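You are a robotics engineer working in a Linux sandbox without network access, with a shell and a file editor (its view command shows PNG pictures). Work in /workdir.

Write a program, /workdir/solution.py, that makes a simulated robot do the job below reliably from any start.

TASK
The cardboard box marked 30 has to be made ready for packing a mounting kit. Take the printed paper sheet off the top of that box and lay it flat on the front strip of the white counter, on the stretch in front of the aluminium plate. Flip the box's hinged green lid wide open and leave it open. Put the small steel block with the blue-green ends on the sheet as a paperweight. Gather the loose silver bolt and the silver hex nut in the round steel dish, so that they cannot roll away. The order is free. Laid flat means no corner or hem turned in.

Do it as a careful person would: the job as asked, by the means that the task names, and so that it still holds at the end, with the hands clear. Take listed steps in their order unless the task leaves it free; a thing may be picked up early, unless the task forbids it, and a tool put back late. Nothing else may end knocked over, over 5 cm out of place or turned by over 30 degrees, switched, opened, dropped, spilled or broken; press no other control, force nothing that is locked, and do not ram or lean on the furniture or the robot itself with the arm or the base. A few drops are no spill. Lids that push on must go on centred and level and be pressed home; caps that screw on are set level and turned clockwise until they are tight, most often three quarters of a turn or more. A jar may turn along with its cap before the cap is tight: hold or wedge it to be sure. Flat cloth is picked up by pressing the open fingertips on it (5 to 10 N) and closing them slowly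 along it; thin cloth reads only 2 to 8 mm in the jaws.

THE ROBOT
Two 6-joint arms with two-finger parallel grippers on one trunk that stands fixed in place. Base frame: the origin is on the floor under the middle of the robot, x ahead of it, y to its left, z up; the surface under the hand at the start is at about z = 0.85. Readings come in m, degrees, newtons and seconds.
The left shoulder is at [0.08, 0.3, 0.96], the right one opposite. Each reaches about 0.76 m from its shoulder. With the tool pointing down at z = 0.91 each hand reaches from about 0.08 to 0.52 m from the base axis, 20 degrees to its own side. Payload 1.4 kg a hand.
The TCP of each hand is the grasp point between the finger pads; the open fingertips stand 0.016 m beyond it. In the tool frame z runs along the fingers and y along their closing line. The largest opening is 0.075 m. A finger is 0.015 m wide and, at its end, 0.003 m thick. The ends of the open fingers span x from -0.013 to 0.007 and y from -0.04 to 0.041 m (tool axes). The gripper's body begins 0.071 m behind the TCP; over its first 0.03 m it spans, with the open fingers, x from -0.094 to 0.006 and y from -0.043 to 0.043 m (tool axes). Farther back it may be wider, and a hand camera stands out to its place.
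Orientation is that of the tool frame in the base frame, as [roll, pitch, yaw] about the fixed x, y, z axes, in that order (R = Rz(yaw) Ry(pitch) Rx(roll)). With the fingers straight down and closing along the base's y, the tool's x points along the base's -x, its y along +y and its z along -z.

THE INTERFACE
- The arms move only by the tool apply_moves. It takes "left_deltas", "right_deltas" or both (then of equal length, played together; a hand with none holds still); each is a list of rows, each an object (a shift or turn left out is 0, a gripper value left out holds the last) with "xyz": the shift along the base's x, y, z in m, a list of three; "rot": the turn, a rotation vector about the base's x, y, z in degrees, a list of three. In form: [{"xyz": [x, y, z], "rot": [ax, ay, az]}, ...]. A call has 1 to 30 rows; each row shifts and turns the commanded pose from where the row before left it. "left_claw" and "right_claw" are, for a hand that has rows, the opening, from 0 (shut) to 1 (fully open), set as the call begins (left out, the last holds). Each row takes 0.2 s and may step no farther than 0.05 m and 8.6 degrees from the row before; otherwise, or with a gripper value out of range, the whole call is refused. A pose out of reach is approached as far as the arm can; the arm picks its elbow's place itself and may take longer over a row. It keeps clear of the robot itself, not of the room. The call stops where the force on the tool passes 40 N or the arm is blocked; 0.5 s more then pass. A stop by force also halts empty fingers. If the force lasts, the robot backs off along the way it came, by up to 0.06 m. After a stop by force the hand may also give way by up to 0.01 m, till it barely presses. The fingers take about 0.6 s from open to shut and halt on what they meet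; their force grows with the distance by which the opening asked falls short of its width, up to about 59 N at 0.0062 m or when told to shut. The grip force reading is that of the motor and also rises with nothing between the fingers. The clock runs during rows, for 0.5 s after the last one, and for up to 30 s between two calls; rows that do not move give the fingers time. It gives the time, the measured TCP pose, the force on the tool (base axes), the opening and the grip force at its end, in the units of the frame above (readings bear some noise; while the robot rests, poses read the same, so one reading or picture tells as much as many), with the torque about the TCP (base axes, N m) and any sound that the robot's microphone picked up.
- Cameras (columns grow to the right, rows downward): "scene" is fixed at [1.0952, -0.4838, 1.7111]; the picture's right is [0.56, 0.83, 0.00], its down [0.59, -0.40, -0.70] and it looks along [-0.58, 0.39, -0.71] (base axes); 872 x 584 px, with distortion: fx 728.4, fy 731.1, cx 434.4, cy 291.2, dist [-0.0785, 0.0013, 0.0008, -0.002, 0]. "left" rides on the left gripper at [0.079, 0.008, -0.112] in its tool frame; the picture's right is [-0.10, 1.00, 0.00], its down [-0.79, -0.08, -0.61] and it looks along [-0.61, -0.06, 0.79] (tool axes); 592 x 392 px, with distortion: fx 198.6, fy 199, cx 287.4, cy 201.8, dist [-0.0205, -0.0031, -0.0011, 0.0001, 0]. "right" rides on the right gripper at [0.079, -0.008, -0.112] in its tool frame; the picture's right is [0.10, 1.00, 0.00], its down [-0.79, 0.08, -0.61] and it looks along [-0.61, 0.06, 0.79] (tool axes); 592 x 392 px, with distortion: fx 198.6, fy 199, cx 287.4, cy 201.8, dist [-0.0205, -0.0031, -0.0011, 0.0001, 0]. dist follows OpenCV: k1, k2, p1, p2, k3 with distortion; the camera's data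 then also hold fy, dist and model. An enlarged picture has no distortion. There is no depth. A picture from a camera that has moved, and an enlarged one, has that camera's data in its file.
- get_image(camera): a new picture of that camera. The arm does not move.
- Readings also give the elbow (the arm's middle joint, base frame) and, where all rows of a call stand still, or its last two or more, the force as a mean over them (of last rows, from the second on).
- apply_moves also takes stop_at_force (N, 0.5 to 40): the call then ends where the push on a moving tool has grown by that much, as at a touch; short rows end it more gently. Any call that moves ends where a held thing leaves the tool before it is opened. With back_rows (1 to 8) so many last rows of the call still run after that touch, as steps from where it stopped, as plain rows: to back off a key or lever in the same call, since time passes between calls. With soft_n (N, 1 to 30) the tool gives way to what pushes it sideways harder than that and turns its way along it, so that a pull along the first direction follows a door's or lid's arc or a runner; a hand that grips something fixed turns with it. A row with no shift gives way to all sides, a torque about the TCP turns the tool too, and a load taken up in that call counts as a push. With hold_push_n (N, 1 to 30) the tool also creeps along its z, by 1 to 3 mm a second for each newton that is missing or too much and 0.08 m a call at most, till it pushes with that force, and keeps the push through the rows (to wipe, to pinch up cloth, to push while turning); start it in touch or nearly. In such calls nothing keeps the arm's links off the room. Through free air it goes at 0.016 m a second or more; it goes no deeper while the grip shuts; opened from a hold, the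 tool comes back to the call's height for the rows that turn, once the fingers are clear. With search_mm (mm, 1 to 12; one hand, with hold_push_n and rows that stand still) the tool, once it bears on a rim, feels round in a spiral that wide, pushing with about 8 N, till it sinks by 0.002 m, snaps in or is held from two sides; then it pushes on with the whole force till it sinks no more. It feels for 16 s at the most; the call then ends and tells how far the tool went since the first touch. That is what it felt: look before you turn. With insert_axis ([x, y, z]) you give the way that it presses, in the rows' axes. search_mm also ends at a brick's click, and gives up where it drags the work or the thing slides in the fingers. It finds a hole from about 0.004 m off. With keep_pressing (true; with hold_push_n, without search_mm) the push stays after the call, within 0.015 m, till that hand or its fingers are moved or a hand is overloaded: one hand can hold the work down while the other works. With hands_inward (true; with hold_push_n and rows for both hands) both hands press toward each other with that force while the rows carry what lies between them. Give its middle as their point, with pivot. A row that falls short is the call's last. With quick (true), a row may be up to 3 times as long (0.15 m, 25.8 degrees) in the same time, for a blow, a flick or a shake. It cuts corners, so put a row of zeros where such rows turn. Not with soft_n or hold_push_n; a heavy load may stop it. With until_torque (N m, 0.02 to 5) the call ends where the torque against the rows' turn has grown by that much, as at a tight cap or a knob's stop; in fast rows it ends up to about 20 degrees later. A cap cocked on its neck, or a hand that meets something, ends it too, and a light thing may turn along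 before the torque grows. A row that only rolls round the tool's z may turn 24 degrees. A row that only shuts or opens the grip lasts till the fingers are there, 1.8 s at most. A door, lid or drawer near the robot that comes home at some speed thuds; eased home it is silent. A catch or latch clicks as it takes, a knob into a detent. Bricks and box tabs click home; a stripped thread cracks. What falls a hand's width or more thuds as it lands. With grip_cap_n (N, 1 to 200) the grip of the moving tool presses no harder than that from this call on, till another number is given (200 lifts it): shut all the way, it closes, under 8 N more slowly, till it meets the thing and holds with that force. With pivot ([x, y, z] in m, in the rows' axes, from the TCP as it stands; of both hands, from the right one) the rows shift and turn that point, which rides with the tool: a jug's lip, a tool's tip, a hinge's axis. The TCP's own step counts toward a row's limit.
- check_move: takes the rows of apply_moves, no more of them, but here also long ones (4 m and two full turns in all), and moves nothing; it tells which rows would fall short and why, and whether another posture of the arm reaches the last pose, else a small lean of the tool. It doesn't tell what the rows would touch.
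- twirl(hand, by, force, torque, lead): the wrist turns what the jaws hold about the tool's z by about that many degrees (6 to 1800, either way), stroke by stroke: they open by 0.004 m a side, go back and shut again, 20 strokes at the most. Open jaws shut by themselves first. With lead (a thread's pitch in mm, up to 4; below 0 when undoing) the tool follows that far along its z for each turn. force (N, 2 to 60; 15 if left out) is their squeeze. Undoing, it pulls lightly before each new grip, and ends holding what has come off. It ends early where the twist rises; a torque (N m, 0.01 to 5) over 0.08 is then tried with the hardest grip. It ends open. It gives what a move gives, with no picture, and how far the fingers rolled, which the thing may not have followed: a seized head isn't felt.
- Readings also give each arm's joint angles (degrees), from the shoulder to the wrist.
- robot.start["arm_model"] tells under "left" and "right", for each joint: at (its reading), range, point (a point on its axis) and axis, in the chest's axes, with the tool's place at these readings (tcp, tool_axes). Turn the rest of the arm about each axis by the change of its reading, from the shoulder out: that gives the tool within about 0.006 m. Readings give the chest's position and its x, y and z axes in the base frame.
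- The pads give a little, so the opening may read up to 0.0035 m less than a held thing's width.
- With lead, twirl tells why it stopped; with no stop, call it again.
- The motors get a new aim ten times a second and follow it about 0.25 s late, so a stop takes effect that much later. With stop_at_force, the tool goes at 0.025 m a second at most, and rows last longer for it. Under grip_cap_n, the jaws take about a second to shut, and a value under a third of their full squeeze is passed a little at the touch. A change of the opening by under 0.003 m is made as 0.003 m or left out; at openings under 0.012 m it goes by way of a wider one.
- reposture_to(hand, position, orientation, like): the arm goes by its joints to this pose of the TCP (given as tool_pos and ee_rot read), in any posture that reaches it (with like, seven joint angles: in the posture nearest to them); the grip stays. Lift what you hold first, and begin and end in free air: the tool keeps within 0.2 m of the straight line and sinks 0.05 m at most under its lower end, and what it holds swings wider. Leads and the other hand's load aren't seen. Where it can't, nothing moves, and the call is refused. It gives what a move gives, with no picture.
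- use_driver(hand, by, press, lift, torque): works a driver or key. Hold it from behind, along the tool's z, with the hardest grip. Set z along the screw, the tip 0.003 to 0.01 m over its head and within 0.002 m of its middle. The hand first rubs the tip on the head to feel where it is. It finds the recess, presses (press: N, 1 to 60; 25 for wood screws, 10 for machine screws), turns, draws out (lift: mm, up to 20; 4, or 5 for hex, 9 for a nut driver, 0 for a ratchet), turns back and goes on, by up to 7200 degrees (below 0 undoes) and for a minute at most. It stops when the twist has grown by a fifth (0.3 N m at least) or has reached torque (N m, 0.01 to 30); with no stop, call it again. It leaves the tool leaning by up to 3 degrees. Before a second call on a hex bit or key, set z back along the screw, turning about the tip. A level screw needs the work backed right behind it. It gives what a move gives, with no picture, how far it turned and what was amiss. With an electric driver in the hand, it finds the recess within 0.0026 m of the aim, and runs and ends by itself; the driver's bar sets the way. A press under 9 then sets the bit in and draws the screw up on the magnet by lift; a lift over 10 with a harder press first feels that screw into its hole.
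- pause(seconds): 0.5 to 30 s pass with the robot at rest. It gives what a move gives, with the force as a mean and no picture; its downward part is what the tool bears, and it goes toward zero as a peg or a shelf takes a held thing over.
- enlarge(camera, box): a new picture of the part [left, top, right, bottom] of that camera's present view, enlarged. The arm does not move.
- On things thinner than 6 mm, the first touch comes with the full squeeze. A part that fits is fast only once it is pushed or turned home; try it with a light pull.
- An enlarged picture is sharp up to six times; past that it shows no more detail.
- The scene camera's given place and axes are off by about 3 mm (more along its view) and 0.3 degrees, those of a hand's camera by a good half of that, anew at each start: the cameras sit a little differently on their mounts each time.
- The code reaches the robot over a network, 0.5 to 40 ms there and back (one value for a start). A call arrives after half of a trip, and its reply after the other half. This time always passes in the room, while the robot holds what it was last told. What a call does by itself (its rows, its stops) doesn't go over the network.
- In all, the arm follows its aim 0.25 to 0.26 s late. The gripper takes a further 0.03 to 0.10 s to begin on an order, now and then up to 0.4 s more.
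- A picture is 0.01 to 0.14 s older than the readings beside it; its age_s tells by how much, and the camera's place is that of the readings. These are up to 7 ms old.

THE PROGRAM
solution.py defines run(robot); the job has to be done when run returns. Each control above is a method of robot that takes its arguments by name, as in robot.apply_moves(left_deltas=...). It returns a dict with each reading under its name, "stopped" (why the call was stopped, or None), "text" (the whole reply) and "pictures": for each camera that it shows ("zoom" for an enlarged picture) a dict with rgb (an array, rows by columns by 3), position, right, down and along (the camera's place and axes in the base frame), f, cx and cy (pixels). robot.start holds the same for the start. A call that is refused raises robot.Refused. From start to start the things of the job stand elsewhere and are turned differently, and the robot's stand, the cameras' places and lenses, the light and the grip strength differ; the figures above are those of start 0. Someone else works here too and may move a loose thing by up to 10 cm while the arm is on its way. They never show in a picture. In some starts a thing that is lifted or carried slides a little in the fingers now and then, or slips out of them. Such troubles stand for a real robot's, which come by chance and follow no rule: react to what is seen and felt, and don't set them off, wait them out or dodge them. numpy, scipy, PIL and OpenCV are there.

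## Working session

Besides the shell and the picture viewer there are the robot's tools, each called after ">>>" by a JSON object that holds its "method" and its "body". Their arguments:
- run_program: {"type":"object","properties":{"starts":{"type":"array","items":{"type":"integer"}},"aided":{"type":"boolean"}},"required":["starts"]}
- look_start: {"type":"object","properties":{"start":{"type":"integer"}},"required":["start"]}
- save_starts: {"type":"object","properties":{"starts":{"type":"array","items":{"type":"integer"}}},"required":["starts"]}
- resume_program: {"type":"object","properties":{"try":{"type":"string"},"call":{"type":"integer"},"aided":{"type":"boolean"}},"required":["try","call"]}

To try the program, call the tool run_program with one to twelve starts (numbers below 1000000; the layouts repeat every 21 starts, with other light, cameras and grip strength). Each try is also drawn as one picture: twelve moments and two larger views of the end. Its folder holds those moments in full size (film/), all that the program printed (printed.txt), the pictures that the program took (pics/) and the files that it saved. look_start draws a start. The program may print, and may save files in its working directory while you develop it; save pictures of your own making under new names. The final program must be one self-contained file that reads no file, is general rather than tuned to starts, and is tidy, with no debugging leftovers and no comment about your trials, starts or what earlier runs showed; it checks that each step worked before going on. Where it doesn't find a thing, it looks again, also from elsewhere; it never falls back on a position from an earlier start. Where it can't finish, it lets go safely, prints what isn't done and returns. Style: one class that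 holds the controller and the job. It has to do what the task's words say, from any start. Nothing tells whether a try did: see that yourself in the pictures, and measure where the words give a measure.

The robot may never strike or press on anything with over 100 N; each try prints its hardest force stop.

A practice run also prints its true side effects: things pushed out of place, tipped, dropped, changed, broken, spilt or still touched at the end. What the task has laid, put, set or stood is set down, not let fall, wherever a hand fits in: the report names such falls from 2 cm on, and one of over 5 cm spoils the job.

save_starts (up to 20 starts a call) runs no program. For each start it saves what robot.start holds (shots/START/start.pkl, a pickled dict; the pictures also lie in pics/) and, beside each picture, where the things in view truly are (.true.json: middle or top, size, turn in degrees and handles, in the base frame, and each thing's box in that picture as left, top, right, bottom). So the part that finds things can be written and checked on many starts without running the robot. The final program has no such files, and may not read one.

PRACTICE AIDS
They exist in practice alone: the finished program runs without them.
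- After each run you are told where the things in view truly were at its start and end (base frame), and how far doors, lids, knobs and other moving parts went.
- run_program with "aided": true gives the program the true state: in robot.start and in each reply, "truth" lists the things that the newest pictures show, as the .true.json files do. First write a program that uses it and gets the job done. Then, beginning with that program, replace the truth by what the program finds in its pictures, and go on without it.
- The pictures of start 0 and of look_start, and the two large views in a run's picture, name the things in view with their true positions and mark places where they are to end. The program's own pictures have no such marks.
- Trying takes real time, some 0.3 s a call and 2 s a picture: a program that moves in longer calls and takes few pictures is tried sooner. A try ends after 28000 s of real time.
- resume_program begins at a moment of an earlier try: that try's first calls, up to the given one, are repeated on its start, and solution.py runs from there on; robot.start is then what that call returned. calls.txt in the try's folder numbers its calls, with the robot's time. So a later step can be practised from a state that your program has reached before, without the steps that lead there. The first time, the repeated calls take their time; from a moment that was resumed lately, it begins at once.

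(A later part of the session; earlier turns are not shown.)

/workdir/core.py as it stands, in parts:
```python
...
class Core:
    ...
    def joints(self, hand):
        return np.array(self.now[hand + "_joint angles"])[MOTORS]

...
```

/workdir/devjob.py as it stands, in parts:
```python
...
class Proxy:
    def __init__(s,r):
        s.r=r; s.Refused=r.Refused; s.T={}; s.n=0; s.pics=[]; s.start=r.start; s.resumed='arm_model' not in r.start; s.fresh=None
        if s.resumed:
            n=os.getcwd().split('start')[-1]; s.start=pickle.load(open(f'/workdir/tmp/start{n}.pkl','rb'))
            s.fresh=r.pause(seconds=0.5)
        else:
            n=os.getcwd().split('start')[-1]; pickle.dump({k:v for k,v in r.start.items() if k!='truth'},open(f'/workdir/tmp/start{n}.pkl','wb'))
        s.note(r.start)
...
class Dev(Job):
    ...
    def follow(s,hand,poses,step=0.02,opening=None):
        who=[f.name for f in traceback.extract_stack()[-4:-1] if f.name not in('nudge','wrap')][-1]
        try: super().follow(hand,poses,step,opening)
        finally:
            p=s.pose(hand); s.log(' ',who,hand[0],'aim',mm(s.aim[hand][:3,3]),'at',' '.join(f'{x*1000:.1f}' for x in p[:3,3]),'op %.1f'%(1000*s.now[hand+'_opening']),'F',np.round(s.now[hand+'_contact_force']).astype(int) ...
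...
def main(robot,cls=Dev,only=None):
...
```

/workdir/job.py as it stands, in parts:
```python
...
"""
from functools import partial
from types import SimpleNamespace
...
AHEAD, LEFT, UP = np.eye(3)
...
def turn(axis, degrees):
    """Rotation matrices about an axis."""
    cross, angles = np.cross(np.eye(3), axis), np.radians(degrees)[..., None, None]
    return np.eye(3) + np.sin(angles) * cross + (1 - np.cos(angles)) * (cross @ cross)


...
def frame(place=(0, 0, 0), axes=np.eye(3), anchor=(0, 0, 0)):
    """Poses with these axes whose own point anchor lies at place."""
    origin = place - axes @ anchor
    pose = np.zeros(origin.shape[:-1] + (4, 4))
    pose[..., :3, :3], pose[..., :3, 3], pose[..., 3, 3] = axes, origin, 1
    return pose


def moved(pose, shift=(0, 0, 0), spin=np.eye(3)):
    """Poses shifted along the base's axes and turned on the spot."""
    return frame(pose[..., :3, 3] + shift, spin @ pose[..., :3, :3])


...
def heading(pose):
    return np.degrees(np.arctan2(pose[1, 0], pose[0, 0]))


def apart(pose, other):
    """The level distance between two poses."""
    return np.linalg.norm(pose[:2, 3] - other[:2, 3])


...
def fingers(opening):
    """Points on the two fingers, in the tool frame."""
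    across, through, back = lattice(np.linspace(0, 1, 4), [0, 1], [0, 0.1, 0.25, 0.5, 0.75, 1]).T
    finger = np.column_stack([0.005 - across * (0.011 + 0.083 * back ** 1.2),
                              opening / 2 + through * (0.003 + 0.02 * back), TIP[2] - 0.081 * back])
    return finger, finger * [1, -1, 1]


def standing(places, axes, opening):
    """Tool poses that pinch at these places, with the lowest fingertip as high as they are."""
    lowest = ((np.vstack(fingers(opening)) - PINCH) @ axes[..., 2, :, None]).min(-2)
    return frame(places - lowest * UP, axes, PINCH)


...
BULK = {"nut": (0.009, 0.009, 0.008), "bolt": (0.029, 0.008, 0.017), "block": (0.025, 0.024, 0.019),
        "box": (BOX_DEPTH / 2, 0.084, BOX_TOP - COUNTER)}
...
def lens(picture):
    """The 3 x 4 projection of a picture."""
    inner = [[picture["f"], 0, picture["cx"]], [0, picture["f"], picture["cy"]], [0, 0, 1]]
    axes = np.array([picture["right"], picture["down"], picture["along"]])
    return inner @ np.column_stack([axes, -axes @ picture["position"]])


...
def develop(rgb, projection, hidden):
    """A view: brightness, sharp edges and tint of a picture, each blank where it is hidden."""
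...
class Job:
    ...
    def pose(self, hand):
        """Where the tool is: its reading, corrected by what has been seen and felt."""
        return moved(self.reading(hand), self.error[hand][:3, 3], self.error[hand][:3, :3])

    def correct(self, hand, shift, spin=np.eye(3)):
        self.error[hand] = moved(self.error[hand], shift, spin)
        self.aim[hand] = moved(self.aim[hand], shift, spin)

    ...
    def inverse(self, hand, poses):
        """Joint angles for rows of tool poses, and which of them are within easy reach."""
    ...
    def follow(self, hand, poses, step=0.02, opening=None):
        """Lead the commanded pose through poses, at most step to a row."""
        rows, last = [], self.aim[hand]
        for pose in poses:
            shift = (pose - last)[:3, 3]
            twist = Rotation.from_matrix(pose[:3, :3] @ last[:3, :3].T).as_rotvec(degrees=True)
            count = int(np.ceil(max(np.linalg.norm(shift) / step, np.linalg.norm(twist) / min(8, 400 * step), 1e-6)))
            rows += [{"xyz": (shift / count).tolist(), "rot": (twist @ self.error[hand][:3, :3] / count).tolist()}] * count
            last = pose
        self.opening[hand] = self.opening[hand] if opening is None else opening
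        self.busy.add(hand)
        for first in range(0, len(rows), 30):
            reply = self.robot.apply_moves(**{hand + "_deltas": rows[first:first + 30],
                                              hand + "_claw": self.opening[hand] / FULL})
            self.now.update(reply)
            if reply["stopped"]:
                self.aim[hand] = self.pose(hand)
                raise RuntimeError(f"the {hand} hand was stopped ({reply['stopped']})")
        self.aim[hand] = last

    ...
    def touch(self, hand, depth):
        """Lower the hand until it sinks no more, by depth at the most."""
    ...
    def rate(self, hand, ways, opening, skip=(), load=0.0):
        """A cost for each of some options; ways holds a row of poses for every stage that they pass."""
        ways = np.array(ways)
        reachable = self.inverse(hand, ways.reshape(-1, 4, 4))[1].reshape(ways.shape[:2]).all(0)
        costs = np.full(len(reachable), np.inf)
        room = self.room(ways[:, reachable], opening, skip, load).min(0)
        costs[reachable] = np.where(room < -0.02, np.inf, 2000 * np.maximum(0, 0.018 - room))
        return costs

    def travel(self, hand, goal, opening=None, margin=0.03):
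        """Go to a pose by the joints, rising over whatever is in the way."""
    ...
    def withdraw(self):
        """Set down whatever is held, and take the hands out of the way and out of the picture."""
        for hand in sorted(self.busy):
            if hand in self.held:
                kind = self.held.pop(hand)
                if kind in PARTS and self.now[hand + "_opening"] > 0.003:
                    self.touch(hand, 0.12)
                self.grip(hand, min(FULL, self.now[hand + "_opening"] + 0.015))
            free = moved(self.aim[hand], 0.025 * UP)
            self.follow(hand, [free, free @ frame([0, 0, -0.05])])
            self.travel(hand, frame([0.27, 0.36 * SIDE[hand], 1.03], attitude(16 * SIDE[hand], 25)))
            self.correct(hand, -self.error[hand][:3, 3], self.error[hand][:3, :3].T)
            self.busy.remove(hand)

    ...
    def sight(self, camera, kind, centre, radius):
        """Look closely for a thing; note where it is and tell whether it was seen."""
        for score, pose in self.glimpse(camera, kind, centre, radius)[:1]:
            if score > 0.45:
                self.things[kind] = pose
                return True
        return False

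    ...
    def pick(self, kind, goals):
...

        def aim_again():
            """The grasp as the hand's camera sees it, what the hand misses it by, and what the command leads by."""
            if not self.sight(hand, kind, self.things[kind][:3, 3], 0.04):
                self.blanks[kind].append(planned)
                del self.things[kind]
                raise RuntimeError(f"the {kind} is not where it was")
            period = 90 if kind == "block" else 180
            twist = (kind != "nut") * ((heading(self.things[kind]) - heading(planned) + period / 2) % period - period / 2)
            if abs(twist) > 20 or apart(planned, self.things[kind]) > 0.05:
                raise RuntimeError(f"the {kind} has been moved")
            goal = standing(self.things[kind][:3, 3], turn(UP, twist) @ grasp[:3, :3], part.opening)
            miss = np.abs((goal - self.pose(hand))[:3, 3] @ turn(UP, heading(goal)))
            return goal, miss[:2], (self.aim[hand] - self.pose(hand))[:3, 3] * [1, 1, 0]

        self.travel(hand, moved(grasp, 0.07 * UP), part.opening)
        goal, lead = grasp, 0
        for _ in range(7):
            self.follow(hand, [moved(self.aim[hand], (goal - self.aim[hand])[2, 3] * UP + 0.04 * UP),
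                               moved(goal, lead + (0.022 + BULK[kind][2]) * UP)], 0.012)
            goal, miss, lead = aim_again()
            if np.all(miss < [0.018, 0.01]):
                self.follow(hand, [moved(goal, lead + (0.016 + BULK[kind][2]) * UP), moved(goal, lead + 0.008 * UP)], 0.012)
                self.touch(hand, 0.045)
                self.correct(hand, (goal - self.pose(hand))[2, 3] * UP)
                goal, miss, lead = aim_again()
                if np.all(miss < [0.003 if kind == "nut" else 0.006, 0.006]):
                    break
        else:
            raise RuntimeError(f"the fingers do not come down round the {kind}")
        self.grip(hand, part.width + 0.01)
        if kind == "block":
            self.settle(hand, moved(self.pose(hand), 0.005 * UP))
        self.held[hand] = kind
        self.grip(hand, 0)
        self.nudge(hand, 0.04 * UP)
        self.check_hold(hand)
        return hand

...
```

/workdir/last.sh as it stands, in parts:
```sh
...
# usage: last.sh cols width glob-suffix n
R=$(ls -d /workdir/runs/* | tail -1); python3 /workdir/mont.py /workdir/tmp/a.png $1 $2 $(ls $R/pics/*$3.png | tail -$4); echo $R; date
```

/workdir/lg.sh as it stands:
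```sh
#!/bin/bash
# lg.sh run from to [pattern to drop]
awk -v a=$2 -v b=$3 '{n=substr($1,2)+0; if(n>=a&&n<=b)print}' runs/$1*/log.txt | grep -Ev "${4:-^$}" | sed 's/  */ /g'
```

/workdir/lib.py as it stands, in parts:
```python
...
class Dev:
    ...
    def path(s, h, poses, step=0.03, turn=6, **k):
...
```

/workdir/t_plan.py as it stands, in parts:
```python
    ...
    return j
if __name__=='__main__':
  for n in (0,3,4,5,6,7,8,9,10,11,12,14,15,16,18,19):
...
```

View /workdir/runs/017_start0/film.png

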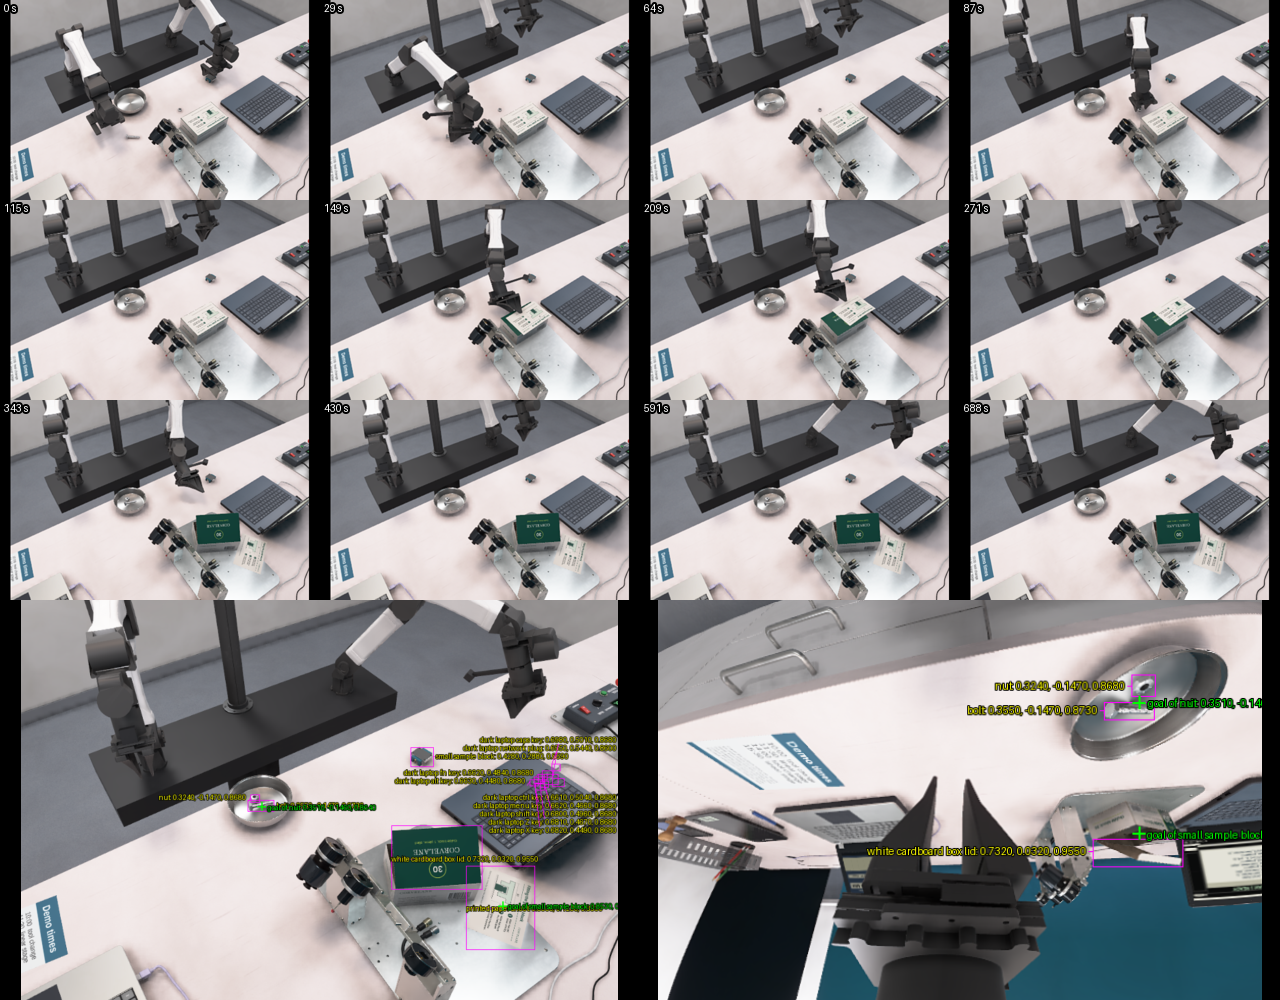

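```bash
cd /workdir && ./lg.sh 017 1 96 "touch" | cut -c1-130 | sed -n '5,200p' | grep -v "glimpse scene"; sed -n 100,108p runs/017_start0/calls.txt | cut -c1-250
```

```text
#12 grasp bolt right [519 -230 870] tilt 10 lean -10 yaw -125
#13 travel r aim [519 -230 940] at 519.3 -231.6 943.2 op 39.9 F [-8 -3 -3]
#14 pick r aim [519 -230 909] at 519.3 -231.1 905.5 op 39.9 F [5 1 1]
#15 glimpse right bolt 0.04 0.55 [521 -233 850] 60 | true ('[521 -231 859]', 53.0)
#16 pick r aim [520 -232 878] at 518.8 -233.0 874.8 op 39.9 F [7 2 1]
#21 glimpse right bolt 0.04 0.52 [522 -225 850] -125 | true ('[521 -231 859]', 53.0)
#22 pick r aim [519 -222 909] at 519.7 -223.6 912.4 op 39.9 F [-10 -4 -3]
#23 glimpse right bolt 0.04 0.68 [523 -228 850] 60 | true ('[521 -231 859]', 53.0)
#24 pick r aim [521 -226 878] at 520.6 -226.0 876.6 op 39.9 F [5 1 0]
#29 glimpse right bolt 0.04 0.47 [520 -226 850] -120 | true ('[521 -231 859]', 53.0)
#30 grip r aim [521 -226 861] at 521.6 -225.7 868.2 op 20.1 F [4 2 4]
#31 grip r aim [521 -226 861] at 521.6 -226.0 867.9 op 8.4 F [4 2 4]
#32 pick r aim [521 -226 901] at 519.4 -226.2 896.0 op 8.4 F [-2 0 -1]
#33 travel r aim [350 -149 925] at 350.0 -149.3 922.2 op 8.4 F [4 3 0]
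#34 glimpse right dish 0.13 0.58 [355 -140 892] 0 | true ('[351 -146 871]', -12.0)
#35 travel r aim [353 -140 925] at 350.9 -141.9 924.8 op 8.4 F [-2 -2 -1]
#36 glimpse right dish 0.13 0.60 [355 -140 892] 0 | true ('[351 -146 871]', -12.0)
#37 set_down r aim [353 -140 896] at 354.4 -139.2 899.1 op 8.4 F [0 0 2]
#44 grip r aim [353 -140 872] at 355.1 -139.9 882.9 op 20.4 F [ 0 -1 0]
#45 set_down r aim [353 -140 922] at 351.7 -141.9 915.9 op 20.4 F [ 0 0 -3]
#46 withdraw r aim [345 -138 996] at 344.9 -139.2 990.3 op 20.4 F [ 0 -1 -3]
#47 travel r aim [270 -360 1030] at 270.1 -360.6 1030.5 op 20.4 F [2 1 3]
#48 STEP bolt True t=64 real=128
#54 grasp nut left [501 26 867] tilt 20 lean 0 yaw 165
#55 travel l aim [501 26 937] at 500.7 26.7 941.0 op 45.0 F [-2 1 0]
#56 pick l aim [501 26 897] at 500.1 26.8 891.3 op 45.0 F [ 7 -4 0]
#57 glimpse left nut 0.04 0.88 [513 22 850] 0 | true ('[509 24 854]', 159.0)
#58 pick l aim [509 21 875] at 510.6 21.2 883.0 op 45.0 F [-1 0 2]
#65 glimpse left nut 0.04 0.69 [513 26 850] 0 | true ('[509 24 854]', 159.0)
#66 pick l aim [507 27 897] at 504.7 26.6 885.8 op 45.0 F [ 9 -6 1]
#67 glimpse left nut 0.04 0.89 [513 25 850] 0 | true ('[509 24 854]', 159.0)
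#68 pick l aim [511 26 875] at 509.0 25.5 869.4 op 45.0 F [-4 1 -2]
#72 glimpse left nut 0.04 0.64 [511 24 850] 0 | true ('[509 24 854]', 159.0)
#73 pick l aim [508 27 897] at 507.2 26.3 892.3 op 45.0 F [ 4 -3 1]
#74 glimpse left nut 0.04 0.93 [511 24 850] 0 | true ('[509 24 854]', 159.0)
#75 pick l aim [507 25 875] at 507.2 26.3 868.6 op 45.0 F [14 -8 1]
#79 glimpse left nut 0.04 0.73 [511 24 850] 0 | true ('[509 24 854]', 159.0)
#80 grip l aim [507 25 863] at 507.1 24.5 866.5 op 27.0 F [ 8 -5 3]
#81 grip l aim [507 25 863] at 507.3 24.6 866.3 op 15.3 F [0 0 0]
#82 pick l aim [507 25 903] at 508.6 24.3 906.9 op 15.3 F [-9 6 -3]
#83 travel l aim [313 -144 925] at 313.4 -141.9 920.3 op 15.0 F [-5 8 -5]
#84 glimpse left dish 0.13 0.53 [355 -151 892] 0 | true ('[351 -146 871]', -12.0)
#85 travel l aim [324 -147 925] at 323.3 -147.7 928.8 op 15.0 F [-4 6 -2]
#86 glimpse left dish 0.13 0.57 [354 -152 892] 0 | true ('[351 -146 871]', -12.0)
#87 set_down l aim [324 -147 896] at 322.8 -146.4 889.5 op 15.0 F [ 3 -7 1]
#92 grip l aim [324 -147 880] at 322.8 -147.1 884.0 op 27.0 F [0 0 0]
#93 set_down l aim [324 -147 930] at 323.9 -147.7 933.0 op 27.0 F [-5 8 -2]
#94 withdraw l aim [317 -131 1002] at 320.9 -140.7 973.6 op 27.0 F [0 1 0]
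#95 travel l aim [270 360 1030] at 274.8 349.6 998.5 op 27.0 F [2 0 2]
#96 STEP nut True t=115 real=231
100 118.7 s enlarge
101 119.0 s enlarge
102 119.2 s enlarge
103 119.3 s enlarge
104 125.6 s apply_moves
105 126.5 s apply_moves
106 126.6 s enlarge
107 131.3 s enlarge
108 133.3 s apply_moves
```

```bash
cd /workdir && cat > solution.py <<'E'
import sys; sys.path.insert(0,'/workdir')
import devjob
from devjob import *
def run(robot):
    d=Dev(robot); hand='left'
    r=robot.apply_moves(left_deltas=[{'xyz':[0,0,0]}]); print({k:v for k,v in r.items() if k not in('text','pictures','truth') and 'right' not in k})
    ax=d.pose(hand)[:3,2]
    rows=[{'xyz':[0,0,.0125]}]*2+[{'xyz':(-ax*.05/3).tolist()}]*3
    print(robot.check_move(left_deltas=rows)['text'][:600])
    r=robot.apply_moves(left_deltas=rows); print(r['stopped'],list(r)); print(r['text'][:700])
    r=robot.apply_moves(left_deltas=[{'xyz':[0,0,0]}]*3); print(r['left_tool_pos'])
    print(d.robot.start['arm_model']['left']['range'])
E
```

```text
(no output)
```

>>> {"method": "resume_program", "body": {"try": "017_start0", "call": 93}}

```text
start 0: the program crashed; ended at 107 s after 0 calls; force stops 0; side effects: none; picture: runs/018_start0/film.png
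truly, at the start (base frame, m): printed paper sheet middle [0.645, 0.045, 0.918], its own corners [[0.591, 0.128, 0.918], [0.592, -0.037, 0.92], [0.699, -0.037, 0.918], [0.698, 0.128, 0.919]], 100% lying open; counter front strip top [0.405, 0.07, 0.85], turned -90.0 degrees; white cardboard box lid middle [0.641, 0.045, 0.916], turned to -0.0 degrees (shut 0.0, open 165.0); small sample block middle [0.428, 0.288, 0.859], turned -81.0 degrees; bolt middle [0.521, -0.231, 0.859], turned 53.0 degrees; parts dish top [0.351, -0.146, 0.864], turned -12.0 degrees; nut middle [0.509, 0.024, 0.854], turned 159.0 degrees; steel parts dish middle [0.351, -0.146, 0.871], turned -12.0 degrees; dark laptop ctrl key middle [0.668, 0.31, 0.868], slid to -0.0 (shut 0.0, open 0.002); dark laptop alt key middle [0.668, 0.327, 0.868], slid to -0.0 (shut 0.0, open 0.002); dark laptop left key middle [0.669, 0.292, 0.868], slid to -0.0 (shut 0.0, open 0.002); dark laptop up key middle [0.67, 0.274, 0.868], slid to -0.0 (shut 0.0, open 0.002); dark laptop down key middle [0.67, 0.256, 0.868], slid to -0.0 (shut 0.0, open 0.002); dark laptop right key middle [0.671, 0.238, 0.868], slid to -0.0 (shut 0.0, open 0.002); dark laptop space key middle [0.665, 0.388, 0.868], slid to -0.0 (shut 0.0, open 0.002); dark laptop slash key middle [0.687, 0.306, 0.868], slid to -0.0 (shut 0.0, open 0.002)
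truly, at the end (base frame, m): printed paper sheet middle [0.645, 0.045, 0.918], its own corners [[0.591, 0.128, 0.918], [0.592, -0.037, 0.92], [0.699, -0.037, 0.918], [0.698, 0.128, 0.919]], 100% lying open; counter front strip top [0.405, 0.07, 0.85], turned -90.0 degrees; white cardboard box lid middle [0.641, 0.045, 0.916], turned to -0.0 degrees (shut 0.0, open 165.0); small sample block middle [0.428, 0.288, 0.859], turned -81.0 degrees; bolt middle [0.355, -0.147, 0.873], turned 77.0 degrees; parts dish top [0.351, -0.146, 0.864], turned -12.0 degrees; nut middle [0.324, -0.147, 0.868], turned 112.0 degrees; steel parts dish middle [0.351, -0.146, 0.871], turned -12.0 degrees; suction tool middle [0.67, -0.192, 1.026], turned 87.0 degrees; white cardboard box middle [0.646, 0.045, 0.886], turned -90.0 degrees; grey laptop network plug middle [0.595, -0.527, 0.862], turned 1.0 degrees; demo flyer middle [0.385, -0.73, 0.85], its own corners [[0.3, -0.827, 0.85], [0.448, -0.842, 0.85], [0.47, -0.633, 0.85], [0.322, -0.618, 0.85]], 100% lying open; grey laptop ctrl key middle [0.622, -0.562, 0.873], slid to -0.0 (shut 0.0, open 0.002); touch probe tool middle [0.745, -0.198, 1.032], turned 87.0 degrees; grey laptop fn key middle [0.622, -0.582, 0.873], slid to -0.0 (shut 0.0, open 0.002)
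truly, parts that move: white cardboard box lid turns from 0 (shut) to 165 (open) degrees: -0 at the start, -0 to -0 on the way, -0 at the end; dark laptop ctrl key slides from 0 (shut) to 2 (open) mm: -0 at the start, -0 to -0 on the way, -0 at the end; dark laptop alt key slides from 0 (shut) to 2 (open) mm: -0 at the start, -0 to -0 on the way, -0 at the end; dark laptop left key slides from 0 (shut) to 2 (open) mm: -0 at the start, -0 to -0 on the way, -0 at the end; dark laptop up key slides from 0 (shut) to 2 (open) mm: -0 at the start, -0 to -0 on the way, -0 at the end; dark laptop down key slides from 0 (shut) to 2 (open) mm: -0 at the start, -0 to -0 on the way, -0 at the end; dark laptop right key slides from 0 (shut) to 2 (open) mm: -0 at the start, -0 to -0 on the way, -0 at the end; dark laptop space key slides from 0 (shut) to 2 (open) mm: -0 at the start, -0 to -0 on the way, -0 at the end
Traceback (most recent call last):
  File "solution.py", line 5, in run
    d=Dev(robot); hand='left'
  File "/workdir/devjob.py", line 25, in __init__
    super().__init__(Proxy(robot))
    ~~~~~~~~~~~~~~~~^^^^^^^^^^^^^^
  File "/workdir/job.py", line 313, in __init__
    self.mount = {hand: lens(robot.start["pictures"][hand]) @ self.pose(hand) for hand in HANDS}
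                             ~~~~~~~~~~~~~~~~~~~~~~~^^^^^^
KeyError: 'left'
```

```bash
cd /workdir && cp shots/0/start.pkl tmp/start0.pkl && sed -i "s/s.resumed='arm_model' not in r.start/s.resumed=r.start['clock']>0.3/" devjob.py
```

```text
(no output)
```

>>> {"method": "resume_program", "body": {"try": "017_start0", "call": 93}}

```text
start 0: the program ran to its end; ended at 111 s after 5 calls; force stops 0; side effects: none; picture: runs/019_start0/film.png
truly, at the start (base frame, m): printed paper sheet middle [0.645, 0.045, 0.918], its own corners [[0.591, 0.128, 0.918], [0.592, -0.037, 0.92], [0.699, -0.037, 0.918], [0.698, 0.128, 0.919]], 100% lying open; counter front strip top [0.405, 0.07, 0.85], turned -90.0 degrees; white cardboard box lid middle [0.641, 0.045, 0.916], turned to -0.0 degrees (shut 0.0, open 165.0); small sample block middle [0.428, 0.288, 0.859], turned -81.0 degrees; bolt middle [0.521, -0.231, 0.859], turned 53.0 degrees; parts dish top [0.351, -0.146, 0.864], turned -12.0 degrees; nut middle [0.509, 0.024, 0.854], turned 159.0 degrees; steel parts dish middle [0.351, -0.146, 0.871], turned -12.0 degrees; dark laptop ctrl key middle [0.668, 0.31, 0.868], slid to -0.0 (shut 0.0, open 0.002); dark laptop alt key middle [0.668, 0.327, 0.868], slid to -0.0 (shut 0.0, open 0.002); dark laptop left key middle [0.669, 0.292, 0.868], slid to -0.0 (shut 0.0, open 0.002); dark laptop up key middle [0.67, 0.274, 0.868], slid to -0.0 (shut 0.0, open 0.002); dark laptop down key middle [0.67, 0.256, 0.868], slid to -0.0 (shut 0.0, open 0.002); dark laptop right key middle [0.671, 0.238, 0.868], slid to -0.0 (shut 0.0, open 0.002); dark laptop space key middle [0.665, 0.388, 0.868], slid to -0.0 (shut 0.0, open 0.002); dark laptop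 slash key middle [0.687, 0.306, 0.868], slid to -0.0 (shut 0.0, open 0.002)
truly, at the end (base frame, m): printed paper sheet middle [0.645, 0.045, 0.918], its own corners [[0.591, 0.128, 0.918], [0.592, -0.037, 0.92], [0.699, -0.037, 0.918], [0.698, 0.128, 0.919]], 100% lying open; counter front strip top [0.405, 0.07, 0.85], turned -90.0 degrees; white cardboard box lid middle [0.641, 0.045, 0.916], turned to -0.0 degrees (shut 0.0, open 165.0); small sample block middle [0.428, 0.288, 0.859], turned -81.0 degrees; bolt middle [0.355, -0.147, 0.873], turned 77.0 degrees; parts dish top [0.351, -0.146, 0.864], turned -12.0 degrees; nut middle [0.324, -0.147, 0.868], turned 112.0 degrees; steel parts dish middle [0.351, -0.146, 0.871], turned -12.0 degrees; suction tool middle [0.67, -0.192, 1.026], turned 87.0 degrees; white cardboard box middle [0.646, 0.045, 0.886], turned -90.0 degrees; grey laptop network plug middle [0.595, -0.527, 0.862], turned 1.0 degrees; demo flyer middle [0.385, -0.73, 0.85], its own corners [[0.3, -0.827, 0.85], [0.448, -0.842, 0.85], [0.47, -0.633, 0.85], [0.322, -0.618, 0.85]], 100% lying open; touch probe tool middle [0.745, -0.198, 1.032], turned 87.0 degrees; grey laptop ctrl key middle [0.622, -0.562, 0.873], slid to -0.0 (shut 0.0, open 0.002); grey laptop fn key middle [0.622, -0.582, 0.873], slid to -0.0 (shut 0.0, open 0.002)
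truly, parts that move: white cardboard box lid turns from 0 (shut) to 165 (open) degrees: -0 at the start, -0 to -0 on the way, -0 at the end; dark laptop ctrl key slides from 0 (shut) to 2 (open) mm: -0 at the start, -0 to -0 on the way, -0 at the end; dark laptop alt key slides from 0 (shut) to 2 (open) mm: -0 at the start, -0 to -0 on the way, -0 at the end; dark laptop left key slides from 0 (shut) to 2 (open) mm: -0 at the start, -0 to -0 on the way, -0 at the end; dark laptop up key slides from 0 (shut) to 2 (open) mm: -0 at the start, -0 to -0 on the way, -0 at the end; dark laptop down key slides from 0 (shut) to 2 (open) mm: -0 at the start, -0 to -0 on the way, -0 at the end; dark laptop right key slides from 0 (shut) to 2 (open) mm: -0 at the start, -0 to -0 on the way, -0 at the end; dark laptop space key slides from 0 (shut) to 2 (open) mm: -0 at the start, -0 to -0 on the way, -0 at the end
{'stopped': None, 'clock': 108.5, 'left_tool_pos': [0.3243, -0.1478, 0.9357], 'left_ee_rot': [179.7, 20.6, 112.1], 'left_contact_force': [-3.9, 6.8, -3.0], 'left_mean force': [-4.01, 6.2, -1.96], 'left_torque': [-0.03, -0.02, -0.04], 'left_opening': 0.027, 'left_finger_force': 0.2, 'left_joint angles': [59.3, 53.1, 0.0, 37.4, 69.1, 87.3, -8.1], 'left_elbow': [0.1781, 0.1011, 1.1179], "left joints allow a turn about the tool's z of": [110.0, -130.0], 'chest position': [0.0, -0.0001, 0.9601], 'chest axes': [[1.0, 0.0, 0.0], [0.0, 1.0, 0.0], [0.0, 0.0, 1.0]]}
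left hand would fall short: row 3, 5 (row 3: the arm can't take that pose from this posture; short by 0.009 m and 0.0 degrees; no clear posture reaches the last pose from here; it does with the tool turned by [-6.0, -13.0, 4.0] degrees about the base axes)
None ['stopped', 'text', 'clock', 'left_tool_pos', 'left_ee_rot', 'left_contact_force', 'left_torque', 'left_opening', 'left_finger_force', 'left_joint angles', 'left_elbow', 'left hand out of reach, approached as far as the arm can', 'right_tool_pos', 'right_ee_rot', 'right_contact_force', 'right_torque', 'right_opening', 'right_finger_force', 'right_joint angles', 'right_elbow', "left joints allow a turn about the tool's z of", 'chest position', 'chest axes', 'pictures']
clock: 109.8
left_tool_pos: [0.3206, -0.14, 0.9747]
left_ee_rot: [179.7, 20.6, 112.1]
left_contact_force: [-1.5, 1.4, 0.0]
left_torque: [-0.03, -0.06, 0.01]
left_opening: 0.027
left_finger_force: 0.0
left_joint angles: [59.2, 58.9, 0.0, 16.8, 84.0, 87.3, -8.1]
left_elbow: [0.1861, 0.089, 1.096]
left hand out of reach, approached as far as the arm can: row 4 (row 4: joint 4 at its end (1 is at the shoulder); short by 0.017 m and 0.0 degrees)
right_tool_pos: [0.2696, -0.3607, 1.0307]
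right_ee_rot: [-179.6, 24.5, 164.2]
right_contact_force: [-0.3, 0.1, 0.8]
right_torque: [-0.05, 0.05, -0.01]
right_opening: 0.0204
right_finger_force: 0.0
right_joint angles: [-15.8, -23.4, 0.0, 112.1, 66.8, 90.4,
[0.3208, -0.1402, 0.9757]
[[-148.0, 173.0], [-88.0, 118.0], [0.0, 0.0], [2.0, 175.0], [-88.0, 88.0], [2.0, 178.0], [-118.0, 118.0]]
```

```bash
cd /workdir && cat > vw.py <<'E'
import pickle,glob,cv2,numpy as np,sys
from job import *
def load(run): return pickle.load(open(glob.glob(f'/workdir/runs/{run}*/views.pkl')[0],'rb'))
def rgb(v): return cv2.imdecode(v['jpg'],1)
def view(v):
    im=rgb(v); return develop(im,v['projection'],np.unpackbits(v['hidden'])[:im.shape[0]*im.shape[1]].reshape(im.shape[:2])>0)
def tile(ims,cols,w,out='/workdir/tmp/a.png'):
    ims=[cv2.resize(np.uint8(i if i.ndim==3 else np.dstack([i]*3)),(w,int(w*i.shape[0]/i.shape[1])),interpolation=cv2.INTER_AREA) for i in ims]
    h=max(i.shape[0] for i in ims); rows=(len(ims)+cols-1)//cols; M=np.zeros((rows*h,cols*w,3),np.uint8)
    for k,i in enumerate(ims): M[k//cols*h:k//cols*h+i.shape[0],k%cols*w:k%cols*w+w]=i
    cv2.imwrite(out,M[...,::-1])
def label(im,t): im=im.copy(); s=im.shape[1]/450; cv2.putText(im,str(t),(5,int(25*s)),0,.8*s,(255,0,0),max(1,int(2*s))); return im
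if __name__=='__main__':
    ims=[]
    for a in sys.argv[3:]:
        run,ns=a.split(':'); V={v['n']:v for v in load(run)}
        ims+=[label(rgb(V[int(n)]),f'{run}#{n}') for n in ns.split(',')]
    tile(ims,int(sys.argv[1]),int(sys.argv[2]))
E
python - <<'E'
from vw import *
V={v['n']:v for v in load('017')}
ims=[]
for n in (15,21,29,65):
    v=V[n]; w=view(v); im=rgb(v).copy(); im[np.isnan(w.grey)]//=2; ims.append(label(im,n))
for n in (15,21,29,65):
    v=V[n]; w=view(v); ims.append(255*np.nan_to_num(w.edges,nan=.3))
tile(ims,4,400)
E
```

```text
(no output)
```

View /workdir/tmp/a.png

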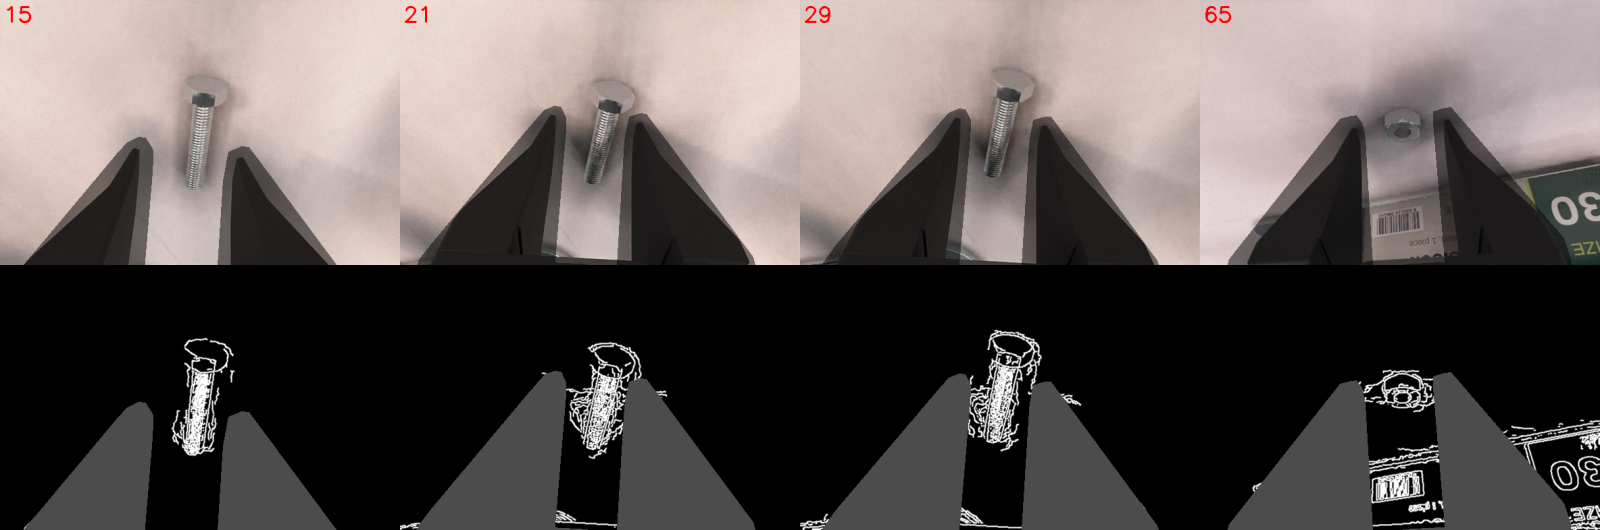

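```bash
cd /workdir
cat > ed.py <<'E'
class Ed:
    def __init__(s,f='/workdir/job.py'): s.f=f; s.s=open(f).read()
    def rep(s,a,b):
        assert s.s.count(a)==1,(s.s.count(a),a); s.s=s.s.replace(a,b)
    def span(s,a,b,new):
        assert s.s.count(a)==1,(s.s.count(a),a); i=s.s.index(a); j=s.s.index(b,i+1); s.s=s.s[:i]+new+s.s[j:]
    def save(s): compile(s.s,s.f,'exec'); open(s.f,'w').write(s.s)
E
python - <<'E'
from ed import Ed
e=Ed()
e.rep('''            if reply["stopped"]:
                self.aim[hand] = self.pose(hand)
                raise RuntimeError(f"the {hand} hand was stopped ({reply['stopped']})")
''','''            if reply["stopped"] or "out of reach" in reply["text"]:
                self.aim[hand] = self.pose(hand)
                raise RuntimeError(f"the {hand} hand was stopped ({reply['stopped'] or 'out of reach'})")
''')
e.rep('''            self.follow(hand, [free, free @ frame([0, 0, -0.05])])
''','''            with suppress(RuntimeError):
                self.follow(hand, [free, free @ frame([0, 0, -0.05])])
''')
e.rep('from functools import partial','from contextlib import suppress\nfrom functools import partial')
e.rep('''        reachable = self.inverse(hand, ways.reshape(-1, 4, 4))[1].reshape(ways.shape[:2]).all(0)
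        costs = np.full(len(reachable), np.inf)
        room = self.room(ways[:, reachable], opening, skip, load).min(0)
        costs[reachable] = np.where(room < -0.02, np.inf, 2000 * np.maximum(0, 0.018 - room))
        return costs
''','''        joints, reachable = self.inverse(hand, ways.reshape(-1, 4, 4))
        reachable = reachable.reshape(ways.shape[:2]).all(0)
        stretch = np.maximum(0, 50 - joints[:, 2].reshape(ways.shape[:2]).min(0))
        costs = np.where(reachable, 0.6 * stretch, np.inf)
        room = self.room(ways[:, reachable], opening, skip, load).min(0)
        costs[reachable] += np.where(room < -0.02, np.inf, 2000 * np.maximum(0, 0.018 - room))
        return costs
''')
e.span('        def aim_again():','        else:\n            raise RuntimeError(f"the fingers do not','''        def aim_again():
            """The grasp as the hand's camera sees it, and what the hand misses it by, along and across the fingers."""
            if not self.sight(hand, kind, self.things[kind][:3, 3], 0.04):
                self.blanks[kind].append(planned)
                del self.things[kind]
                raise RuntimeError(f"the {kind} is not where it was")
            period = 90 if kind == "block" else 180
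            twist = (kind != "nut") * ((heading(self.things[kind]) - heading(planned) + period / 2) % period - period / 2)
            if abs(twist) > 20 or apart(planned, self.things[kind]) > 0.05:
                raise RuntimeError(f"the {kind} has been moved")
            goal = standing(self.things[kind][:3, 3], turn(UP, twist) @ grasp[:3, :3], part.opening)
            return goal, np.abs((goal - self.pose(hand))[:3, 3] @ turn(UP, heading(goal)))[:2]

        self.travel(hand, moved(grasp, 0.07 * UP), part.opening)
        goal, lead = grasp, 0
        for _ in range(7):
            self.follow(hand, [moved(self.aim[hand], ((goal - self.aim[hand])[2, 3] + 0.04) * UP),
                               moved(goal, lead + (0.022 + BULK[kind][2]) * UP)], 0.012)
            goal, miss = aim_again()
            if np.all(miss < [0.018, 0.012]):
                self.follow(hand, [moved(goal, lead + (0.016 + BULK[kind][2]) * UP), moved(goal, lead + 0.008 * UP)], 0.012)
                self.touch(hand, 0.045)
                self.correct(hand, (goal - self.pose(hand))[2, 3] * UP)
                goal, miss = aim_again()
                lead = (self.aim[hand] - self.pose(hand))[:3, 3] * [1, 1, 0]
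                if np.all(miss < [0.004 if kind == "nut" else 0.007, 0.006]):
                    break
''')
e.save()
E
python t_plan.py | cut -d'|' -f2,3,5 | head -16
cat > solution.py <<'E'
import sys; sys.path.insert(0,'/workdir')
import devjob,job
job.TRIES=1
def run(robot): devjob.main(robot,only=('lay_sheet',))
E
```

```text
 bolt[519 -233] r tilt15 lean0 room68 drop0 | nut[504 22] r tilt30 lean0 room42 drop13 | block[428 288] l tilt0 1.0s
 bolt[519 -194] r tilt10 lean-10 room82 drop0 | nut[530 34] r tilt35 lean0 room42 drop10 | block[376 217] l tilt10 0.9s
 bolt[576 -60] r tilt35 lean0 room42 drop0 | nut[435 115] l tilt10 lean0 room86 drop20 | block[555 420] l tilt30 1.0s
 bolt[545 -59] r tilt30 lean0 room54 drop0 | nut[416 95] r tilt30 lean0 room54 drop11 | block[385 465] l tilt5 1.2s
 bolt[511 -278] r tilt10 lean0 room81 drop0 | nut[534 -146] r tilt25 lean0 room34 drop42 | block[467 219] l tilt0 0.9s
 bolt[504 -150] r tilt15 lean0 room46 drop0 | nut[526 -79] r tilt30 lean0 room54 drop8 | block[402 396] l tilt0 1.0s
 bolt[579 -436] r tilt35 lean0 room42 drop0 | nut[491 -177] r tilt15 lean0 room84 drop6 | block[513 135] l tilt40 1.0s
 bolt[472 -295] r tilt0 lean0 room87 drop2 | nut[510 -232] r tilt15 lean0 room84 drop7 | block[369 196] l tilt40 1.0s
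 bolt[586 -55] r tilt30 lean-30 room18 drop6 | nut[495 130] l tilt25 lean0 room66 drop6 | block[526 505] l tilt25 1.0s
 bolt[500 -63] r tilt10 lean10 room34 drop0 | nut[428 31] r tilt20 lean0 room77 drop6 | block[480 452] l tilt5 1.3s
 bolt[441 -115] r tilt5 lean0 room65 drop0 | nut[499 60] r tilt40 lean0 room30 drop16 | block[567 363] l tilt25 1.1s
 bolt[481 -163] r tilt5 lean0 room59 drop0 | nut[446 -92] r tilt15 lean0 room84 drop22 | block[490 172] l tilt0 1.2s
 bolt[421 -118] r tilt0 lean0 room87 drop0 | nut[487 11] r tilt30 lean0 room54 drop24 | block[502 347] l tilt0 1.2s
 bolt[566 -19] r tilt30 lean30 room65 drop3 | nut[457 56] r tilt25 lean0 room66 drop16 | block[403 207] l tilt10 1.2s
 bolt[571 -225] r tilt25 lean0 room66 drop0 | nut[505 -33] r tilt30 lean0 room54 drop8 | block[402 213] l tilt10 1.0s
 bolt[491 -274] r tilt5 lean0 room75 drop0 | nut[447 -34] r tilt15 lean0 room46 drop6 | block[419 254] l tilt0 1.2s
```

>>> {"method": "resume_program", "body": {"try": "017_start0", "call": 93, "aided": true}}

```text
start 0: the program ran to its end; ended at 198 s after 74 calls; force stops 0; side effects: none; picture: runs/020_start0/film.png
truly, at the start (base frame, m): printed paper sheet middle [0.645, 0.045, 0.918], its own corners [[0.591, 0.128, 0.918], [0.592, -0.037, 0.92], [0.699, -0.037, 0.918], [0.698, 0.128, 0.919]], 100% lying open; counter front strip top [0.405, 0.07, 0.85], turned -90.0 degrees; white cardboard box lid middle [0.641, 0.045, 0.916], turned to -0.0 degrees (shut 0.0, open 165.0); small sample block middle [0.428, 0.288, 0.859], turned -81.0 degrees; bolt middle [0.521, -0.231, 0.859], turned 53.0 degrees; parts dish top [0.351, -0.146, 0.864], turned -12.0 degrees; nut middle [0.509, 0.024, 0.854], turned 159.0 degrees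; steel parts dish middle [0.351, -0.146, 0.871], turned -12.0 degrees; dark laptop ctrl key middle [0.668, 0.31, 0.868], slid to -0.0 (shut 0.0, open 0.002); dark laptop alt key middle [0.668, 0.327, 0.868], slid to -0.0 (shut 0.0, open 0.002); dark laptop left key middle [0.669, 0.292, 0.868], slid to -0.0 (shut 0.0, open 0.002); dark laptop up key middle [0.67, 0.274, 0.868], slid to -0.0 (shut 0.0, open 0.002); dark laptop down key middle [0.67, 0.256, 0.868], slid to -0.0 (shut 0.0, open 0.002); dark laptop right key middle [0.671, 0.238, 0.868], slid to -0.0 (shut 0.0, open 0.002); dark laptop space key middle [0.665, 0.388, 0.868], slid to -0.0 (shut 0.0, open 0.002); dark laptop slash key middle [0.687, 0.306, 0.868], slid to -0.0 (shut 0.0, open 0.002)
truly, at the end (base frame, m): printed paper sheet middle [0.613, 0.067, 0.918], its own corners [[0.55, 0.143, 0.916], [0.569, -0.021, 0.92], [0.675, -0.009, 0.918], [0.656, 0.155, 0.919]], 100% lying open; counter front strip top [0.405, 0.07, 0.85], turned -90.0 degrees; white cardboard box lid middle [0.641, 0.046, 0.916], turned to -0.0 degrees (shut 0.0, open 165.0); small sample block middle [0.428, 0.288, 0.859], turned -81.0 degrees; bolt middle [0.355, -0.147, 0.873], turned 77.0 degrees; parts dish top [0.351, -0.146, 0.864], turned -12.0 degrees; nut middle [0.324, -0.147, 0.868], turned 112.0 degrees; steel parts dish middle [0.351, -0.146, 0.871], turned -12.0 degrees; grey laptop network plug middle [0.595, -0.527, 0.862], turned 1.0 degrees; dark laptop space key middle [0.665, 0.388, 0.868], slid to -0.0 (shut 0.0, open 0.002); dark laptop alt key middle [0.668, 0.327, 0.868], slid to -0.0 (shut 0.0, open 0.002); dark laptop ctrl key middle [0.668, 0.31, 0.868], slid to -0.0 (shut 0.0, open 0.002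); dark laptop left key middle [0.669, 0.292, 0.868], slid to -0.0 (shut 0.0, open 0.002); dark laptop alt key middle [0.663, 0.448, 0.868], slid to -0.0 (shut 0.0, open 0.002); dark laptop up key middle [0.67, 0.274, 0.868], slid to -0.0 (shut 0.0, open 0.002); dark laptop menu key middle [0.662, 0.466, 0.868], slid to -0.0 (shut 0.0, open 0.002)
truly, parts that move: white cardboard box lid turns from 0 (shut) to 165 (open) degrees: -0 at the start, -0 to -0 on the way, -0 at the end; dark laptop ctrl key slides from 0 (shut) to 2 (open) mm: -0 at the start, -0 to -0 on the way, -0 at the end; dark laptop alt key slides from 0 (shut) to 2 (open) mm: -0 at the start, -0 to -0 on the way, -0 at the end; dark laptop left key slides from 0 (shut) to 2 (open) mm: -0 at the start, -0 to -0 on the way, -0 at the end; dark laptop up key slides from 0 (shut) to 2 (open) mm: -0 at the start, -0 to -0 on the way, -0 at the end; dark laptop down key slides from 0 (shut) to 2 (open) mm: -0 at the start, -0 to -0 on the way, -0 at the end; dark laptop right key slides from 0 (shut) to 2 (open) mm: -0 at the start, -0 to -0 on the way, -0 at the end; dark laptop space key slides from 0 (shut) to 2 (open) mm: -0 at the start, -0 to -0 on the way, -0 at the end
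#70 Starting a step afresh: the sheet does not slide.
#73 STEP lay_sheet False t=198 real=269
```

```bash
cd /workdir && ./lg.sh 020 13 45; python vw.py 3 500 020:$(grep overhang runs/020*/log.txt | head -3 | cut -d' ' -f1 | tr -d '#' | paste -sd,)
```

```text
#13 glimpse scene block 0.015 0.75 [423 289 850] 100 | true ('[428 288 859]', -81.0)
#14 travel l aim [517 53 964] at 515.1 55.9 960.9 op 75.0 F [-4 3 -1]
#15 slide_sheet l aim [547 53 944] at 543.8 56.0 941.4 op 75.0 F [-7 6 0]
#16 align left [-9 5 2] [ 0.6 0.4 -0.1]
#17 overhang [-3] yaw 0.7 ('[645 45 918]', 1.0) [646 45 886]
#18 settle l aim [587 54 929] at 586.4 53.9 929.8 op 75.0 F [-10 7 -1]
#19 slide_sheet l aim [587 54 897] at 590.9 52.5 908.4 op 75.0 F [-1 0 3]
#20 touch l aim [587 54 893] at 592.5 51.7 907.8 op 75.0 F [-4 2 2]
#21 touch l aim [587 54 889] at 593.7 50.9 907.3 op 75.0 F [0 0 4]
#22 touch l aim [587 54 885] at 595.6 49.9 906.6 op 75.0 F [ 2 -3 2]
#23 slide_sheet l aim [556 54 885] at 574.1 49.0 905.2 op 75.0 F [ 3 -3 0]
#24 slide_sheet l aim [556 54 930] at 556.5 57.2 914.0 op 75.0 F [ 0 1 -2]
#25 slide_sheet l aim [547 53 944] at 550.2 54.8 934.2 op 75.0 F [ 3 -2 -1]
#26 overhang [6] yaw 2.8 ('[636 48 918]', 1.0) [646 45 886]
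#27 settle l aim [587 54 929] at 586.7 54.1 928.6 op 75.0 F [-9 5 -2]
#28 slide_sheet l aim [587 54 898] at 589.9 52.4 908.8 op 75.0 F [ 0 -2 2]
#29 touch l aim [587 54 894] at 591.6 51.4 908.0 op 75.0 F [0 0 3]
#30 touch l aim [587 54 890] at 593.6 50.6 907.4 op 75.0 F [ 1 -1 2]
#31 touch l aim [587 54 886] at 595.6 49.8 906.6 op 75.0 F [-1 1 4]
#32 slide_sheet l aim [556 54 886] at 573.8 48.8 905.6 op 75.0 F [ 7 -3 0]
#33 slide_sheet l aim [556 54 931] at 556.7 56.6 914.9 op 75.0 F [ 0 0 -3]
#34 slide_sheet l aim [547 53 944] at 551.5 54.8 938.3 op 75.0 F [ 5 -4 -1]
#35 overhang [16] yaw 9.0 ('[627 50 918]', 1.0) [646 46 886]
#36 settle l aim [587 54 929] at 586.6 54.0 929.5 op 75.0 F [-8 5 -2]
#37 slide_sheet l aim [587 54 897] at 590.4 52.0 908.2 op 75.0 F [ 1 -1 3]
#38 touch l aim [587 54 893] at 591.9 51.0 908.1 op 75.0 F [ 1 -2 2]
#39 touch l aim [587 54 889] at 594.0 50.5 907.0 op 75.0 F [1 0 4]
#40 touch l aim [587 54 885] at 596.1 49.7 906.6 op 75.0 F [ 0 -2 3]
#41 slide_sheet l aim [565 54 885] at 583.4 49.1 905.5 op 75.0 F [ 8 -4 -1]
#42 slide_sheet l aim [565 54 930] at 566.0 57.4 913.6 op 75.0 F [ 0 0 -3]
#43 slide_sheet l aim [547 53 944] at 551.8 53.2 936.7 op 75.0 F [ 4 -2 1]
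#44 overhang [24] yaw 14.9 ('[618 52 918]', 1.0) [646 46 886]
#45 settle l aim [587 54 929] at 586.2 54.4 929.6 op 75.0 F [-7 5 -1]
```

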